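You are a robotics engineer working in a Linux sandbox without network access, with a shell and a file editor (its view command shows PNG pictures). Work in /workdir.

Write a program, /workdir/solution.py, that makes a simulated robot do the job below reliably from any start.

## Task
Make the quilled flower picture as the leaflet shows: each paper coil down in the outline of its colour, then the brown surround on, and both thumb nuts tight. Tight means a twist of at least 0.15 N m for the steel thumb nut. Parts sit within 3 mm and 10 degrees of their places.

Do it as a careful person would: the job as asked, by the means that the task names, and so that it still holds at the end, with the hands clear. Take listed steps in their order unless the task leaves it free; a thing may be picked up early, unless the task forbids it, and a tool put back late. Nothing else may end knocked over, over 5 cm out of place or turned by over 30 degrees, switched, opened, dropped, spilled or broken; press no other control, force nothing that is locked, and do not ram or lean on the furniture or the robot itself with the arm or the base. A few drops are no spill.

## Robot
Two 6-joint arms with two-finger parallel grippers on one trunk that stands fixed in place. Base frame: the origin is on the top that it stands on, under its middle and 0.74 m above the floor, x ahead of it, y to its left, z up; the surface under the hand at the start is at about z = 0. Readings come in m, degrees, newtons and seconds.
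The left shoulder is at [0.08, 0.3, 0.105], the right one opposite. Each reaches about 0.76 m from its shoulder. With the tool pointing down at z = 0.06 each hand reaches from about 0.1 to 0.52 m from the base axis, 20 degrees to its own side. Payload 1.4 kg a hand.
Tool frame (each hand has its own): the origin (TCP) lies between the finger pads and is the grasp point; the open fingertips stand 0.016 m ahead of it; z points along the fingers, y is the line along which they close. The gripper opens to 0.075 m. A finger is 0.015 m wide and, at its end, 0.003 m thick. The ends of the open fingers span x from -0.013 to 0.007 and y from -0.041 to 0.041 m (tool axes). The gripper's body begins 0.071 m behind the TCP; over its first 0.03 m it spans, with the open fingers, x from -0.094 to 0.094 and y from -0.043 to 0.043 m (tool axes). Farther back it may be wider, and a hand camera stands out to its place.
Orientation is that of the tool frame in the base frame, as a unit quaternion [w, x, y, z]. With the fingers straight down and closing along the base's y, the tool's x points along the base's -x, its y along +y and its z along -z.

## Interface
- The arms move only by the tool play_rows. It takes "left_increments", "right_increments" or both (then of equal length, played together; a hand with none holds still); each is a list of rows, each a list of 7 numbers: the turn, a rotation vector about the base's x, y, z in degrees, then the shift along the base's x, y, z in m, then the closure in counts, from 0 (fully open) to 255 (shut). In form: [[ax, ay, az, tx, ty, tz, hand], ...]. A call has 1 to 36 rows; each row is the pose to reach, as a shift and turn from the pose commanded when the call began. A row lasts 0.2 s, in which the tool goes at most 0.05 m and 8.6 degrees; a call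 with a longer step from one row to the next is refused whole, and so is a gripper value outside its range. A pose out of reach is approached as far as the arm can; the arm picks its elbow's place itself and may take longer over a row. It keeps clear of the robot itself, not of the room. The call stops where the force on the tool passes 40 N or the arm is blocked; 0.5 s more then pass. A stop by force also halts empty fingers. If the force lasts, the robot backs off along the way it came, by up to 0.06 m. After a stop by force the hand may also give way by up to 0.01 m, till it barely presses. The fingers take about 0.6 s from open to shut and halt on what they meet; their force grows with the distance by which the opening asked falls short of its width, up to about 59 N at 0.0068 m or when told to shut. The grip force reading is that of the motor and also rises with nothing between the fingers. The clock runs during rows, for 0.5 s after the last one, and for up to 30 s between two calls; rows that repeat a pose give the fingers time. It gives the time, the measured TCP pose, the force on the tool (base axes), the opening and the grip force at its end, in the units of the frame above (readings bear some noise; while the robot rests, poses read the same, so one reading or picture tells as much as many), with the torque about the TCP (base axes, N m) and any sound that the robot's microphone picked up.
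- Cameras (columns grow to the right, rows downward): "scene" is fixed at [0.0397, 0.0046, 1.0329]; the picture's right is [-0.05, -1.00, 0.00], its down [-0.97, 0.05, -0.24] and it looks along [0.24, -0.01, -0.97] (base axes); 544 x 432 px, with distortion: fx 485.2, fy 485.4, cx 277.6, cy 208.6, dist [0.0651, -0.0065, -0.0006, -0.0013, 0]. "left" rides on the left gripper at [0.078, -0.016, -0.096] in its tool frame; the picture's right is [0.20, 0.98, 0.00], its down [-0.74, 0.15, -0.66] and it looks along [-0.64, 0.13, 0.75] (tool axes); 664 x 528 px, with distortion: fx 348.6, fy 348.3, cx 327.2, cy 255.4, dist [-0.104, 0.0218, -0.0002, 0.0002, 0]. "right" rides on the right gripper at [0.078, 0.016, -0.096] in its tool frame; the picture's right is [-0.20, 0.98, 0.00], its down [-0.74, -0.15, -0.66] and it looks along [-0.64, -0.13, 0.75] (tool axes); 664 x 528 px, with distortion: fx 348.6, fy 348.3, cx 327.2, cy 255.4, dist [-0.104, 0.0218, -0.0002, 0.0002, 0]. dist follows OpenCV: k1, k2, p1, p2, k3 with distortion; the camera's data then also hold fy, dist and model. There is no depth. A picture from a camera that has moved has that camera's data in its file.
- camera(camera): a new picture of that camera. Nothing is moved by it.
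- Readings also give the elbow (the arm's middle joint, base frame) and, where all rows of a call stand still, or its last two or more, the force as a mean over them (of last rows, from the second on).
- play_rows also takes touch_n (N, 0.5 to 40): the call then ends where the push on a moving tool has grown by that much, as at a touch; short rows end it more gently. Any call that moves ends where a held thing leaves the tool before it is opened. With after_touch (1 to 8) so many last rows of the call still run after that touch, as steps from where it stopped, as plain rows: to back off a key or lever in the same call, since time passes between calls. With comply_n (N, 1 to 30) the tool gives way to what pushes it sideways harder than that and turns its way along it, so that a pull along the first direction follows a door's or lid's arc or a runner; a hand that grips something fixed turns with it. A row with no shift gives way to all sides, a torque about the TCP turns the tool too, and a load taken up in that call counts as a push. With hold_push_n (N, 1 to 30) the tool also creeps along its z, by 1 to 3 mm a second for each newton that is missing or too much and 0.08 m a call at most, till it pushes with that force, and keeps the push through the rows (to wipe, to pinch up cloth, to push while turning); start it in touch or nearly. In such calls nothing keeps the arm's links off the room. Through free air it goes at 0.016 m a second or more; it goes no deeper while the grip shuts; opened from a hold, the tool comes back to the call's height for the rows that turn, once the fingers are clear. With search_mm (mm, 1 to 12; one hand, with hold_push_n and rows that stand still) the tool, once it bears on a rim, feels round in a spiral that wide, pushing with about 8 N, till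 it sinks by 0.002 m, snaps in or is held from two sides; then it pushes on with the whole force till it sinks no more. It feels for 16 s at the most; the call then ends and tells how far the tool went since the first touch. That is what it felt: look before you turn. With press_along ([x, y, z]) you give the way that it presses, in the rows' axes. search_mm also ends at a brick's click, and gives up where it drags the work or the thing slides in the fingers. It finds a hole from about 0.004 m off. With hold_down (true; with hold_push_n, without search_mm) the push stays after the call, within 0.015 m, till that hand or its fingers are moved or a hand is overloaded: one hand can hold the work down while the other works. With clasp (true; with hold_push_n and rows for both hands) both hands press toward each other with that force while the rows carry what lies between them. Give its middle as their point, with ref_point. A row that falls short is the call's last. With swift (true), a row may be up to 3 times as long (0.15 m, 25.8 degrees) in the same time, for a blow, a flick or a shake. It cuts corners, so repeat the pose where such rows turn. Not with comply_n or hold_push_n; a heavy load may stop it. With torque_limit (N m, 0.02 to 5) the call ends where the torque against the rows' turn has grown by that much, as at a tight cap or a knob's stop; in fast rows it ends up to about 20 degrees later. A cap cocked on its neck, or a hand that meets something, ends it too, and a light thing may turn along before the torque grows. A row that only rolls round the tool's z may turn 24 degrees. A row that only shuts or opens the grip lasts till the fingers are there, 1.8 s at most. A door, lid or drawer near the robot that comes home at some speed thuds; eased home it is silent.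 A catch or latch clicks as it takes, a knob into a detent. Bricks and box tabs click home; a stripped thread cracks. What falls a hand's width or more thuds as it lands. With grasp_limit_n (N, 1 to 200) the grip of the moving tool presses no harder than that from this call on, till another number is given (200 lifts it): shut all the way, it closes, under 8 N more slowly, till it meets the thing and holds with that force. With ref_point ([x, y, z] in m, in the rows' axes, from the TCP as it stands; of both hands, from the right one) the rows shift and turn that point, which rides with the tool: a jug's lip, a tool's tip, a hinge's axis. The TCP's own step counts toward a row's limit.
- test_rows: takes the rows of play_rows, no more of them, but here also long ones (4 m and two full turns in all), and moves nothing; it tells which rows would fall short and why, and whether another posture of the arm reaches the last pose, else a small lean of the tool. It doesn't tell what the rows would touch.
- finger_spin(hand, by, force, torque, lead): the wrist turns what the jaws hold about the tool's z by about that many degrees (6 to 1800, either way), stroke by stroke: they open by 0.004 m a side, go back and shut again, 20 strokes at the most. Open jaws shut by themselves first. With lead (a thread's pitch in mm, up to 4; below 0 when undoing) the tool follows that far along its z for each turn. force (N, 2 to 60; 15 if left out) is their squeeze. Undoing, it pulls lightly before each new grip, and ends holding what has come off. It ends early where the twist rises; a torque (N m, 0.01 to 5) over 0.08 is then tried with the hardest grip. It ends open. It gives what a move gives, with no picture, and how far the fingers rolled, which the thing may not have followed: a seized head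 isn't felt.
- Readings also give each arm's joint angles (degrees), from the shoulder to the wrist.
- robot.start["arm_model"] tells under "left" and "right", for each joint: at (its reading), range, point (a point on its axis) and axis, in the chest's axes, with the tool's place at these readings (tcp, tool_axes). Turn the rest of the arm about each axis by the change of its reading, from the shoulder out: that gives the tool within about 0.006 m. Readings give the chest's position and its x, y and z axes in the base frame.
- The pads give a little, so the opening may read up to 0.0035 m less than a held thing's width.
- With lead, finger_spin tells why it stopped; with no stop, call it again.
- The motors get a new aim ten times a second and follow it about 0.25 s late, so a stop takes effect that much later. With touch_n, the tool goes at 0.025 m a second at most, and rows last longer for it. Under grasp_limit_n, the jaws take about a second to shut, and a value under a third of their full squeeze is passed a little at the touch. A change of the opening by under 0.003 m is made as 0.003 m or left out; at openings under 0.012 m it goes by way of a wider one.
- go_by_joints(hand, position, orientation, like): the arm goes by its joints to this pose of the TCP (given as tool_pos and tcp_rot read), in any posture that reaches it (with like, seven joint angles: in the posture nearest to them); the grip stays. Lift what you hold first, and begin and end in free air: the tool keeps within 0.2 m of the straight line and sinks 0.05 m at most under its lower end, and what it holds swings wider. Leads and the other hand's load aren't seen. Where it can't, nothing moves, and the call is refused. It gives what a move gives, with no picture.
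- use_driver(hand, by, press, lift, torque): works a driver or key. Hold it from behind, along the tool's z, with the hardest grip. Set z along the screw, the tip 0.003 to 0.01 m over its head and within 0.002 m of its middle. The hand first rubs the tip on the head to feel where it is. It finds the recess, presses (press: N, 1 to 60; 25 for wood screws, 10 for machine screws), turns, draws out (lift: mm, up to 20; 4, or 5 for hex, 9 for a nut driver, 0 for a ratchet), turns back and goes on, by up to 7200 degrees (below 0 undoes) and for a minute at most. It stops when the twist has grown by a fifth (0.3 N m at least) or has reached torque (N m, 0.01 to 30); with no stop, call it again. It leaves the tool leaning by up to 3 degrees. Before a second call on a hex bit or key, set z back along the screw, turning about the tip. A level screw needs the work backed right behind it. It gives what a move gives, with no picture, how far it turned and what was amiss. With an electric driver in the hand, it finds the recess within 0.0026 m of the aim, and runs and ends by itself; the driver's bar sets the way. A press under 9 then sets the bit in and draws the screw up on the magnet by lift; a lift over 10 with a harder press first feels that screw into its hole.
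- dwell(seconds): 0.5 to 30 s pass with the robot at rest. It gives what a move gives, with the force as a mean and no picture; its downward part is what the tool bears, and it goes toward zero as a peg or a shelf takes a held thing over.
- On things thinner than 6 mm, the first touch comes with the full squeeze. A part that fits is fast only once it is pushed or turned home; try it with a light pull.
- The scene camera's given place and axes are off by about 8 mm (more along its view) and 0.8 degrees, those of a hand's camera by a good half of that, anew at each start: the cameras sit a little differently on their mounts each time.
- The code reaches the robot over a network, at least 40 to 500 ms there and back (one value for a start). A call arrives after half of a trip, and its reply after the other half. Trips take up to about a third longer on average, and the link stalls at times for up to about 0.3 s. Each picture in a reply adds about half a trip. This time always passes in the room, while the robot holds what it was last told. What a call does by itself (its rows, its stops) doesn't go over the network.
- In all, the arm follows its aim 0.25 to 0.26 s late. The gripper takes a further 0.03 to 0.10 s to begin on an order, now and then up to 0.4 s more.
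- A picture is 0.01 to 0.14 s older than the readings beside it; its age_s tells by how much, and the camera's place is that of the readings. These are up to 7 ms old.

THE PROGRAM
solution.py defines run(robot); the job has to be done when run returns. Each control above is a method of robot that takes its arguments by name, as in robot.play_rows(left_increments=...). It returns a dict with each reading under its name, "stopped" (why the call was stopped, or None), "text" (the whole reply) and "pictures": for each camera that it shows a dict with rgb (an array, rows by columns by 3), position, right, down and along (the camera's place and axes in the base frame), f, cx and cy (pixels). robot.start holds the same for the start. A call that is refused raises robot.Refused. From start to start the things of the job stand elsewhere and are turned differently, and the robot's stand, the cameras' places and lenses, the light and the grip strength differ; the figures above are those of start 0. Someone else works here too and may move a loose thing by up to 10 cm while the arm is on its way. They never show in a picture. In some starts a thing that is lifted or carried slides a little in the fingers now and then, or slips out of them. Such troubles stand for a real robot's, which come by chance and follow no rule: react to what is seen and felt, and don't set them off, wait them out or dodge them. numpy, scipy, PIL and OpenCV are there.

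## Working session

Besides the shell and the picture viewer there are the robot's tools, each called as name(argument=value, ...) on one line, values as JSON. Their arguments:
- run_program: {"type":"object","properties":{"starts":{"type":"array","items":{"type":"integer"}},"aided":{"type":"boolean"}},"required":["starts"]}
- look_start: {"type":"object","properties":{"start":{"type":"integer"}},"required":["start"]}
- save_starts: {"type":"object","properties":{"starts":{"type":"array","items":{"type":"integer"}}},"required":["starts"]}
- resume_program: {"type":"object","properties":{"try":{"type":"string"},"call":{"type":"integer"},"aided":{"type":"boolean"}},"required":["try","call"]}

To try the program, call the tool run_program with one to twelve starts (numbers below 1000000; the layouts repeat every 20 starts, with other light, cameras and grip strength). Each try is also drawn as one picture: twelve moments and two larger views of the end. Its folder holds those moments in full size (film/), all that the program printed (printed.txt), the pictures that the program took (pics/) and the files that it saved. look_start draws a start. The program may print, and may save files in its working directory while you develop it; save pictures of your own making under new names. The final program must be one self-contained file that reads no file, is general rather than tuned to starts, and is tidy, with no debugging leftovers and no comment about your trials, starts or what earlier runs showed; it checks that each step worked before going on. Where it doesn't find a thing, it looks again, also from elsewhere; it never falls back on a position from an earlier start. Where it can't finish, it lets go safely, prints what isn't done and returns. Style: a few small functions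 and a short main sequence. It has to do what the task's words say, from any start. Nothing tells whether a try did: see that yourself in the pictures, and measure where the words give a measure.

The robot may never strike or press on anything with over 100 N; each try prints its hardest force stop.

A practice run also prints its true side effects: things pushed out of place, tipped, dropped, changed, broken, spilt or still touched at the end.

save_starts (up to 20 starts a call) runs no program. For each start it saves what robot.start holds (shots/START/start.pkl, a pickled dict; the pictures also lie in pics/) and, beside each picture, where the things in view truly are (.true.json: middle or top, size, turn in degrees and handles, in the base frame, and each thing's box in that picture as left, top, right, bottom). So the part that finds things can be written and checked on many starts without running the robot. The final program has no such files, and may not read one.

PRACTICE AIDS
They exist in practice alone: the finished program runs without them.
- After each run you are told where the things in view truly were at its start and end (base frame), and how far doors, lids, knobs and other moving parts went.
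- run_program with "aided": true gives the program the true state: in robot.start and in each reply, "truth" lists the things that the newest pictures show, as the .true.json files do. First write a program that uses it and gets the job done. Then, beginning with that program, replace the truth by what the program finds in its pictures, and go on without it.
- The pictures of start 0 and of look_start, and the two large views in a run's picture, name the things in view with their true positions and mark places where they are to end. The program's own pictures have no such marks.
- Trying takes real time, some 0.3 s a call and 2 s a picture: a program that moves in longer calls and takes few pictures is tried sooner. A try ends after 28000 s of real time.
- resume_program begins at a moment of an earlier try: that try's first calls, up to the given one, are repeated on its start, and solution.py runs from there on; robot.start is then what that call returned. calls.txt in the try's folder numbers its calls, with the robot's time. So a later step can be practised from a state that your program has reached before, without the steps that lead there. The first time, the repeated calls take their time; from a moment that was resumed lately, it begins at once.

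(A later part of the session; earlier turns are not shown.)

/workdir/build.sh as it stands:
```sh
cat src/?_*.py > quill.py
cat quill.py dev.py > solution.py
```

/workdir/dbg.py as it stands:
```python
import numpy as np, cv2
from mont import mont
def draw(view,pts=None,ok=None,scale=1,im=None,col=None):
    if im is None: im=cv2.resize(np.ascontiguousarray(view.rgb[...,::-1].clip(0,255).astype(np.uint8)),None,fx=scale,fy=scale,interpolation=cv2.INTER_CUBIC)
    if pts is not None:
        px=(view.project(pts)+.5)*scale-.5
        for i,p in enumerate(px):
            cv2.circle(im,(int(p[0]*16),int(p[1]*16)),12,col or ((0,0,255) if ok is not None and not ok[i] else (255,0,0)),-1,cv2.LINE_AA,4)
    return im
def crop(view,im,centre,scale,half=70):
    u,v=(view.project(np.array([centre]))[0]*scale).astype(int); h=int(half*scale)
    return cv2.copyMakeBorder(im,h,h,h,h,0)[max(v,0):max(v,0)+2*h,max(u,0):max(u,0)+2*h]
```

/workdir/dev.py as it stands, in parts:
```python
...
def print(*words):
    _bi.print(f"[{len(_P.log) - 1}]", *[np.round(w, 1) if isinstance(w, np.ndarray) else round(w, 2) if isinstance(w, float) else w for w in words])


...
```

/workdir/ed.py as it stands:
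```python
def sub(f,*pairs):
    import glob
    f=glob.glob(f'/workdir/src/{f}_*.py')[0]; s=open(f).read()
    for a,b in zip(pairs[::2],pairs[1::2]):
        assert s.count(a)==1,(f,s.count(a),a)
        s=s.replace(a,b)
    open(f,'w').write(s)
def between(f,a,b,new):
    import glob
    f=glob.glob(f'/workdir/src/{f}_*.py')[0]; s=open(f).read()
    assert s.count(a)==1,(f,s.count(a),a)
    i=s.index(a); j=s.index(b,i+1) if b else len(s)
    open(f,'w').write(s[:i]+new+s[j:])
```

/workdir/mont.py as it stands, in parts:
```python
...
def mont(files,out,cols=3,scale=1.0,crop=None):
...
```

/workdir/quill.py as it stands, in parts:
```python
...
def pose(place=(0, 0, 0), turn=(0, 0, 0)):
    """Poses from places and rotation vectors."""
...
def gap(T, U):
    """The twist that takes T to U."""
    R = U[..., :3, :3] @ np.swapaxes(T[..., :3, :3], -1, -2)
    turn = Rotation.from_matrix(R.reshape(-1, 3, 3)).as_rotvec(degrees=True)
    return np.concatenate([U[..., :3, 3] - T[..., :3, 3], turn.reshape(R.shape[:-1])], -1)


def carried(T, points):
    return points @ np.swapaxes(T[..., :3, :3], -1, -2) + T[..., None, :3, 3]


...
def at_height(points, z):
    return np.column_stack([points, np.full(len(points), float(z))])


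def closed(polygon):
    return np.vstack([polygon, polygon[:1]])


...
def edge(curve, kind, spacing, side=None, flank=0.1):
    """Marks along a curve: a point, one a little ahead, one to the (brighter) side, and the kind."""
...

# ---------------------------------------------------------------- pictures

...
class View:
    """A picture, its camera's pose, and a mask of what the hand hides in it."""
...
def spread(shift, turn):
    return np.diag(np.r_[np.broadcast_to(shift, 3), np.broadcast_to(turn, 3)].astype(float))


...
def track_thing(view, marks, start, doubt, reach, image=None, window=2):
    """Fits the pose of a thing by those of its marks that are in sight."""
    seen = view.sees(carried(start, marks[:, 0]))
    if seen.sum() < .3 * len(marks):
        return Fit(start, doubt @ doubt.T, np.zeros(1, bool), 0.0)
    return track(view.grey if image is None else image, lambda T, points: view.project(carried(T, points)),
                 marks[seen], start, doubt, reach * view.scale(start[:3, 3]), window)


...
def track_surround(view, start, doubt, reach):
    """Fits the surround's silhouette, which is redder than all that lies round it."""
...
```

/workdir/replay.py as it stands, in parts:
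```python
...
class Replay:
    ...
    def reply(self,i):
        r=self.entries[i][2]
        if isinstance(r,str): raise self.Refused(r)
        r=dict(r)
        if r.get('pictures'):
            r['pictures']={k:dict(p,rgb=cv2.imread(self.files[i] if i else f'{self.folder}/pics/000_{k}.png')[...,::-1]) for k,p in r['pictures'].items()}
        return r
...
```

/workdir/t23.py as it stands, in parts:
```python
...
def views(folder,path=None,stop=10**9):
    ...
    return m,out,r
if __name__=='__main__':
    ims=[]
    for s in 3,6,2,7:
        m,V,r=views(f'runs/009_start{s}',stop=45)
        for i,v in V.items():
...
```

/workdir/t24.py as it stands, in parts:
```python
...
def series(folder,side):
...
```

run_program(starts=[3,8])

```text
start 3: the program ran to its end; ended at 236 s after 199 calls; force stops 0; side effects: none; picture: runs/010_start3/film.png
truly, at the start (base frame, m): centre coil middle [0.201, -0.134, 0.009], turned 80.0 degrees; petal coil middle [0.252, -0.31, 0.025], turned 46.0 degrees; petal coil middle [0.462, -0.364, 0.025], turned 89.0 degrees; petal coil middle [0.198, -0.021, 0.009], turned -92.0 degrees; petal coil middle [0.334, -0.224, 0.025], turned 90.0 degrees; petal coil middle [0.542, -0.282, 0.025], turned 19.0 degrees; leaf coil middle [0.53, 0.035, 0.025], turned -77.0 degrees; bud coil middle [0.2, -0.216, 0.009], turned 7.0 degrees; leaf coil middle [0.49, -0.21, 0.025], turned -126.0 degrees; bud coil middle [0.532, -0.152, 0.025], turned 100.0 degrees; picture surround middle [0.335, 0.3, 0.03], turned -90.0 degrees; steel thumb nut middle [0.483, -0.101, 0.023], turned -154.0 degrees; steel thumb nut middle [0.531, 0.121, 0.023], turned -106.0 degrees; quilling board middle [0.38, 0.035, 0.013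], turned -90.0 degrees; picture panel middle [0.335, 0.035, 0.034], turned -90.0 degrees; orange t-shirt middle [0.394, 0.607, 0.038], its own corners (two of the hem, then the upper outer ends) [[0.35, 0.622, 0.005], [0.405, 0.625, 0.005], [0.493, 0.626, 0.005], [0.349, 0.555, 0.005]], the middle of its top edge [0.424, 0.605, 0.061], 19% lying open
truly, at the end (base frame, m): centre coil middle [0.201, -0.134, 0.009], turned 80.0 degrees; petal coil middle [0.462, -0.364, 0.025], turned 89.0 degrees; petal coil middle [0.198, -0.021, 0.009], turned -92.0 degrees; petal coil middle [0.334, -0.224, 0.025], turned 90.0 degrees; petal coil middle [0.542, -0.282, 0.025], turned 19.0 degrees; leaf coil middle [0.53, 0.035, 0.025], turned -77.0 degrees; bud coil middle [0.2, -0.216, 0.009], turned 7.0 degrees; leaf coil middle [0.49, -0.21, 0.025], turned -126.0 degrees; bud coil middle [0.532, -0.152, 0.025], turned 100.0 degrees; picture surround middle [0.335, 0.3, 0.03], turned -90.0 degrees; steel thumb nut middle [0.483, -0.101, 0.023], turned -154.0 degrees; steel thumb nut middle [0.531, 0.121, 0.023], turned -106.0 degrees; picture panel middle [0.335, 0.035, 0.034], turned -90.0 degrees; quilling board middle [0.38, 0.035, 0.013], turned -90.0 degrees; quilling leaflet middle [0.664, 0.038, 0.133], turned -91.0 degrees; orange t-shirt middle [0.394, 0.607, 0.038], its own corners (two of the hem, then the upper outer ends) [[0.35, 0.622, 0.005], [0.405, 0.625, 0.005], [0.493, 0.626, 0.005], [0.349, 0.555, 0.005]], the middle of its top edge [0.424, 0.605, 0.061], 19% lying open
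[199] cpu 1 robot time 235.9

start 8: the program ran to its end; ended at 184 s after 199 calls; force stops 0; side effects: none; picture: runs/010_start8/film.png
truly, at the start (base frame, m): centre coil middle [0.241, -0.107, 0.025], turned -161.0 degrees; petal coil middle [0.178, -0.161, 0.009], turned -160.0 degrees; petal coil middle [0.393, -0.349, 0.009], turned -10.0 degrees; petal coil middle [0.347, -0.117, 0.025], turned -119.0 degrees; petal coil middle [0.447, -0.18, 0.025], turned 163.0 degrees; petal coil middle [0.368, -0.26, 0.025], turned -128.0 degrees; leaf coil middle [0.519, -0.119, 0.025], turned -79.0 degrees; bud coil middle [0.203, -0.312, 0.009], turned 90.0 degrees; leaf coil middle [0.501, -0.238, 0.025], turned -68.0 degrees; bud coil middle [0.423, -0.09, 0.025], turned 116.0 degrees; picture surround middle [0.335, 0.35, 0.03], turned -90.0 degrees; steel thumb nut middle [0.483, 0.059, 0.023], turned -70.0 degrees; steel thumb nut middle [0.482, -0.036, 0.023], turned 147.0 degrees; quilling board middle [0.38, 0.085, 0.013], turned -90.0 degrees; picture panel middle [0.335, 0.085, 0.034], turned -90.0 degrees; quilling leaflet middle [0.671, 0.09, 0.133], turned -89.0 degrees
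truly, at the end (base frame, m): centre coil middle [0.241, -0.107, 0.025], turned -161.0 degrees; petal coil middle [0.178, -0.161, 0.009], turned -160.0 degrees; petal coil middle [0.393, -0.349, 0.009], turned -10.0 degrees; petal coil middle [0.347, -0.117, 0.025], turned -119.0 degrees; petal coil middle [0.447, -0.18, 0.025], turned 163.0 degrees; petal coil middle [0.368, -0.26, 0.025], turned -128.0 degrees; leaf coil middle [0.519, -0.119, 0.025], turned -79.0 degrees; leaf coil middle [0.501, -0.238, 0.025], turned -68.0 degrees; bud coil middle [0.423, -0.09, 0.025], turned 116.0 degrees; picture surround middle [0.335, 0.35, 0.03], turned -90.0 degrees; steel thumb nut middle [0.483, 0.059, 0.023], turned -70.0 degrees; steel thumb nut middle [0.482, -0.036, 0.023], turned 147.0 degrees; picture panel middle [0.335, 0.085, 0.034], turned -90.0 degrees; quilling board middle [0.38, 0.085, 0.013], turned -90.0 degrees; quilling leaflet middle [0.671, 0.09, 0.133], turned -89.0 degrees; orange t-shirt middle [0.394, 0.657, 0.038], its own corners (two of the hem, then the upper outer ends) [[0.35, 0.672, 0.005], [0.405, 0.675, 0.005], [0.493, 0.676, 0.005], [0.349, 0.605, 0.005]], the middle of its top edge [0.424, 0.655, 0.061], 19% lying open
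[199] cpu 1 robot time 184.1
```

```bash
cd /workdir && cat > t25.py <<'E'
from t24 import *
import glob
for f in sorted(glob.glob('runs/*_start[38]'))[-2:]:
    for side in 'left','right':
        S=series(f,side); k=[i for i,d in enumerate(S) if not d['tw'].any()][0]-1
        A=np.array([d['acc'] for d in S[k:k+96]]).reshape(12,8,6)
        print(f,side,'rms pos',np.sqrt((A[...,:3]**2).mean((0,2))),'rot',np.sqrt((A[...,3:]**2).mean((0,2))))
        J=np.array([d['ej'] for d in S[k:k+96]]).reshape(12,8,6); D=np.array([d['dj'] for d in S[k:k+96:8]])
        if side=='left':
            for j in 0,1,2:
                for m in range(6): print('  j',j,round(D[m,j],2),J[m,:,j])
E
python3 t25.py
```

```text
runs/010_start3 left rms pos [0.59 0.54 0.53 0.53 0.45 0.44 0.45 0.45] rot [0.17 0.17 0.17 0.16 0.16 0.16 0.16 0.16]
  j 0 0.38 [-0.18 -0.16 -0.16 -0.17 -0.15 -0.15 -0.15 -0.15]
  j 0 0.14 [-0.17 -0.14 -0.17 -0.17 -0.17 -0.16 -0.16 -0.16]
  j 0 -0.16 [0.01 0.02 0.02 0.02 0.02 0.02 0.02 0.02]
  j 0 -0.13 [-0.25 -0.24 -0.24 -0.25 -0.15 -0.15 -0.15 -0.15]
  j 0 -0.39 [0.06 0.03 0.03 0.02 0.01 0.01 0.01 0.01]
  j 0 -0.32 [-0.02 -0.07 -0.07 -0.07 -0.07 -0.07 -0.08 -0.08]
  j 1 0.29 [-0.13 -0.14 -0.14 -0.16 -0.16 -0.16 -0.16 -0.16]
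  j 1 -0.43 [0.24 0.26 0.16 0.16 0.16 0.18 0.18 0.18]
  j 1 0.02 [0.07 0.05 0.05 0.05 0.05 0.05 0.03 0.03]
  j 1 -0.48 [ 0.11  0.13  0.13  0.15 -0.1  -0.12 -0.12 -0.12]
  j 1 -0.17 [0.05 0.11 0.11 0.09 0.1  0.1  0.1  0.1 ]
  j 1 2.0 [-0.07 -0.11 -0.11 -0.11 -0.11 -0.11 -0.1  -0.08]
  j 2 1.45 [-0.02 -0.01  0.01  0.04  0.05  0.07  0.07  0.07]
  j 2 0.76 [-0.12 -0.18 -0.07 -0.07 -0.07 -0.11 -0.11 -0.11]
  j 2 0.52 [-0.02  0.02  0.02  0.02  0.02  0.02  0.05  0.05]
  j 2 -2.06 [0.17 0.14 0.14 0.08 0.2  0.22 0.22 0.22]
  j 2 2.11 [-0.12 -0.18 -0.18 -0.15 -0.17 -0.17 -0.17 -0.17]
  j 2 -1.94 [0.06 0.09 0.09 0.09 0.09 0.09 0.08 0.06]
runs/010_start3 right rms pos [0.63 0.58 0.56 0.56 0.56 0.56 0.55 0.55] rot [0.2  0.21 0.22 0.22 0.22 0.21 0.21 0.21]
runs/010_start8 left rms pos [0.68 0.69 0.7  0.69 0.69 0.69 0.68 0.68] rot [0.14 0.14 0.14 0.14 0.15 0.15 0.15 0.15]
  j 0 0.4 [-0.02 -0.02 -0.02 -0.02 -0.02 -0.02 -0.03 -0.03]
  j 0 0.22 [-0.2  -0.16 -0.16 -0.16 -0.16 -0.16 -0.16 -0.16]
  j 0 -0.16 [0.05 0.03 0.03 0.03 0.03 0.04 0.04 0.04]
  j 0 -0.11 [0.03 0.07 0.03 0.03 0.03 0.03 0.03 0.03]
  j 0 -0.37 [ 0.05 -0.   -0.   -0.   -0.   -0.01 -0.01 -0.01]
  j 0 -0.58 [0.04 0.04 0.04 0.03 0.03 0.03 0.03 0.03]
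  j 1 0.44 [-0.05 -0.05 -0.05 -0.05 -0.05 -0.05 -0.07 -0.07]
  j 1 -0.38 [0.35 0.33 0.33 0.33 0.33 0.33 0.33 0.33]
  j 1 0.0 [0.36 0.34 0.34 0.34 0.34 0.34 0.34 0.34]
  j 1 -0.58 [0.27 0.27 0.17 0.17 0.17 0.19 0.19 0.19]
  j 1 -0.18 [0.07 0.09 0.09 0.09 0.09 0.07 0.07 0.07]
  j 1 1.87 [0.16 0.1  0.12 0.13 0.13 0.13 0.13 0.15]
  j 2 1.31 [-0.2  -0.2  -0.2  -0.2  -0.18 -0.18 -0.16 -0.16]
  j 2 0.66 [-0.51 -0.48 -0.48 -0.48 -0.48 -0.48 -0.48 -0.48]
  j 2 0.55 [-0.32 -0.32 -0.32 -0.32 -0.32 -0.32 -0.32 -0.32]
  j 2 -2.01 [0.08 0.07 0.14 0.14 0.14 0.11 0.09 0.09]
  j 2 2.11 [-0.06 -0.1  -0.1  -0.1  -0.1  -0.07 -0.07 -0.07]
  j 2 -1.56 [-0.07 -0.04 -0.07 -0.07 -0.07 -0.07 -0.09 -0.12]
runs/010_start8 right rms pos [0.65 0.7  0.69 0.69 0.67 0.67 0.66 0.66] rot [0.18 0.18 0.18 0.17 0.17 0.17 0.18 0.18]
```

```bash
cd /workdir && cat > t26.py <<'E'
from t24 import *
import glob
R=[]
for f in sorted(glob.glob('runs/010_start[38]')):
    for side in 'left','right':
        S=series(f,side); k=[i for i,d in enumerate(S) if not d['tw'].any()][0]-1
        for m in range(12):
            d=S[k+8*m]; R.append((S[k+8*m-1]['ej'],d['dj'],S[k+8*m+1]['ej'],S[k+8*m-1]['acc'],S[k+8*m+1]['acc']))
old,dj,new,ao,an=map(np.array,zip(*R))
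for j in range(6):
    A=np.column_stack([old[:,j],np.tanh(dj[:,j]/.4)]); c=np.linalg.lstsq(A,new[:,j],rcond=None)[0]
    print(j,c,'rms abs',new[:,j].std().round(2),'rel',(new-old)[:,j].std().round(2),'fit',(new[:,j]-A@c).std().round(2))
for a in 0,.3,.5,.7,1: print(a,np.sqrt(((an-a*ao)**2).mean(0)))
E
python3 t26.py
```

```text
0 [ 0.28 -0.07] rms abs 0.11 rel 0.13 fit 0.09
1 [ 0.45 -0.15] rms abs 0.21 rel 0.25 fit 0.17
2 [ 0.33 -0.16] rms abs 0.31 rel 0.39 fit 0.28
3 [ 0.21 -0.24] rms abs 0.3 rel 0.41 fit 0.24
4 [ 0.25 -0.19] rms abs 0.14 rel 0.2 fit 0.11
5 [ 0.13 -0.14] rms abs 0.18 rel 0.23 fit 0.15
0 [0.48 0.6  0.78 0.17 0.21 0.16]
0.3 [0.46 0.57 0.78 0.17 0.2  0.16]
0.5 [0.47 0.58 0.82 0.17 0.21 0.16]
0.7 [0.51 0.63 0.87 0.19 0.23 0.17]
1 [0.59 0.73 0.98 0.21 0.27 0.2 ]
```

```bash
cd /workdir && python3 - <<'E'
from ed import *
sub('b',"    if seen.sum() < .3 * len(marks):","    if seen.sum() < 25:")
E
sh build.sh; cat > t27.py <<'E'
from t23 import *
import quill as q, pickle
np.set_printoptions(suppress=True,linewidth=200,precision=2)
def truth(r,i,name):
    pc=np.array([t for t in r.entries[0][2]['truth'] if t['name']=='picture panel'][0]['centre'])*1000; pc[2]=0
    return [(np.array(t['centre'])*1000-pc,t['yaw'],t['tilt']) for t in r.entries[i][2]['truth'] if name in t['name']]
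def newview(r,i,v):
    pic=r.reply(i)['pictures']; w=q.View(list(pic.values())[0],v.tint); w.pose=v.pose; w.hidden=v.hidden; return w
if __name__=='__main__':
    ims=[]
    for s,ids in (2,(48,50,55,59,68)),(3,(50,52,57,61,67)),(6,(76,78,83,87,93)),(7,(62,64)):
        m,V,r=views(f'runs/009_start{s}',stop=max(ids))
        for i in ids:
            v=V[i]; c,yaw,tilt=truth(r,i,'surround')[0]; T=q.pose(c)
            f=q.track_surround(v,T,q.spread(1.5,(1,1,.5)),4)
            print(s,i,v.ok,round(f.found.mean(),2),len(f.found),q.gap(T,f.pose),np.sqrt(np.diag(f.covariance)))
            if s in(2,7) and i!=68:
                pts=np.vstack([q.edge(q.closed(q.at_height(P,z)),q.STEP,6)[:,0] for P in (q.PANEL,q.WINDOW) for z in (6,-6)])
                ims.append(draw(v,q.carried(f.pose,pts),scale=1.3)[:520])
    mont(ims,'v/a.png',2,1)
E
python3 t27.py
```

```text
2 48 True 0.61 288 [ 0.01 -1.43 -1.17  0.06 -0.45  0.02] [0.04 0.22 0.15 0.1  0.06 0.04]
2 50 True 0.62 198 [-0.06 -1.6  -0.86  0.3  -0.59  0.23] [0.04 0.24 0.15 0.11 0.08 0.03]
2 55 True 0.89 97 [-1.03 -0.02  0.53  0.65  0.08  0.11] [0.04 1.5  0.1  0.1  0.06 0.04]
2 59 True 0.77 99 [-0.54  0.   -0.67  0.74 -0.14  0.02] [0.04 1.5  0.09 0.1  0.06 0.04]
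2 68 True 0.86 98 [ 0.19 -0.   -0.19  0.76 -0.26  0.26] [0.04 1.5  0.09 0.1  0.06 0.04]
3 50 True 0.62 273 [-0.9  -1.22 -1.28 -0.15 -0.72  0.18] [0.03 0.2  0.13 0.08 0.06 0.04]
3 52 True 0.59 186 [-0.62  0.45  2.71  0.34  1.04  0.26] [0.02 0.21 0.15 0.12 0.08 0.03]
3 57 True 0.8 95 [-0.35  0.   -0.51  0.78 -0.7  -0.3 ] [0.03 1.5  0.1  0.1  0.06 0.04]
3 61 True 0.75 95 [-0.39 -0.    0.03  0.65 -1.16 -0.46] [0.04 1.5  0.1  0.09 0.06 0.04]
3 67 True 0.97 96 [ 0.24 -0.01  0.19  0.01 -1.1  -0.5 ] [0.04 1.5  0.1  0.09 0.06 0.04]
6 76 True 0.65 241 [-0.03 -1.12 -0.26  0.32 -0.15  0.02] [0.04 0.21 0.17 0.11 0.06 0.04]
6 78 True 0.64 166 [-0.18 -1.    0.52  0.06  0.65  0.13] [0.03 0.24 0.13 0.14 0.07 0.03]
6 83 True 0.89 71 [-0.33  0.01 -1.01  0.84 -0.82  0.13] [0.04 1.5  0.11 0.23 0.08 0.05]
6 87 True 0.82 71 [-0.44 -0.    0.13  0.1  -1.17 -0.13] [0.04 1.5  0.1  0.2  0.08 0.05]
6 93 True 0.96 70 [-0.11 -0.    0.32  0.34 -1.06 -0.31] [0.04 1.5  0.1  0.19 0.08 0.05]
7 62 True 0.44 166 [-0.9   0.99  4.94 -2.12  0.64  0.17] [0.07 0.21 0.46 0.33 0.17 0.05]
7 64 True 0.52 107 [-1.32  3.8  -2.1   0.14 -0.15 -0.57] [0.17 0.62 0.48 0.41 0.65 0.07]
```

View /workdir/v/a.png

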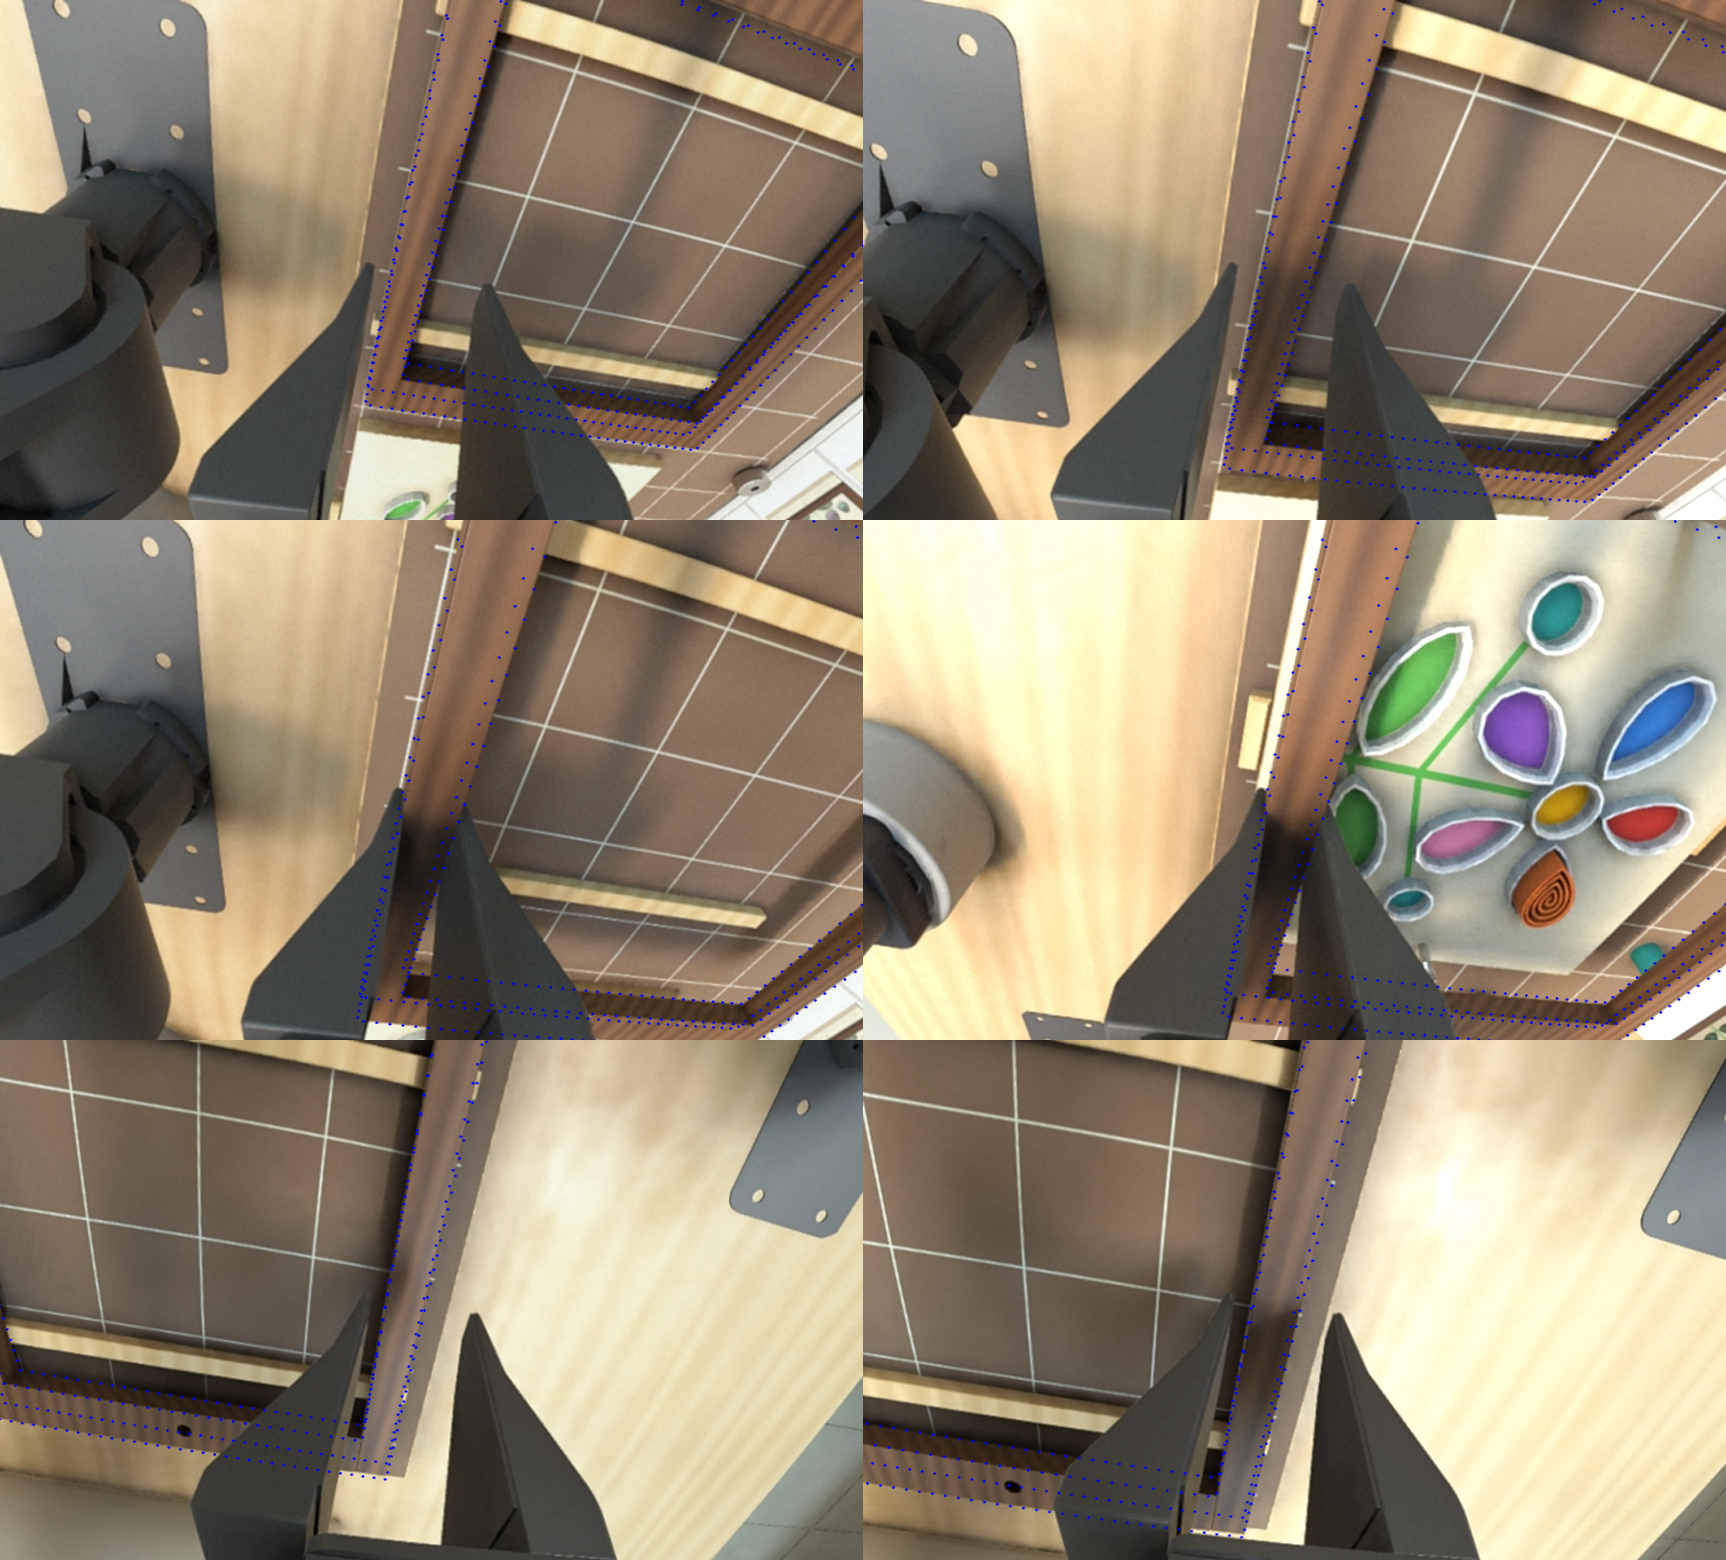

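```bash
cd /workdir && cat > t28.py <<'E'
from t27 import *
ims=[]
for s,ids in (2,(59,36,12)),(7,(62,)):
    m,V,r=views(f'runs/009_start{s}',stop=max(ids)+2)
    for i in ids:
        v=V[min(V,key=lambda k:abs(k-i))]; im=draw(v); im=np.clip(im*1.3,0,255).astype(np.uint8)
        cv2.drawContours(im,cv2.findContours(v.hidden,cv2.RETR_LIST,cv2.CHAIN_APPROX_NONE)[0],-1,(0,0,255),1)
        v.pose=v.mount; print(v.side,v.opening,v.mount[:3,3])
        for x,z,col in (14,-50,(255,0,0)),(0,-60,(0,255,0)),(-14,-56,(0,255,255)):
            draw(v,np.array([(x,y,z) for y in range(-60,61,5)]),im=im,col=col)
        ims.append(im)
mont(ims,'v/a.png',2,1.2)
E
python3 t28.py
```

```text
left 15.2 [ 79.04 -17.58 -96.05]
right 22.8 [  78.3    16.86 -100.64]
left 30.0 [ 79.04 -17.58 -96.05]
left 31.0 [  79.18  -15.07 -101.75]
```

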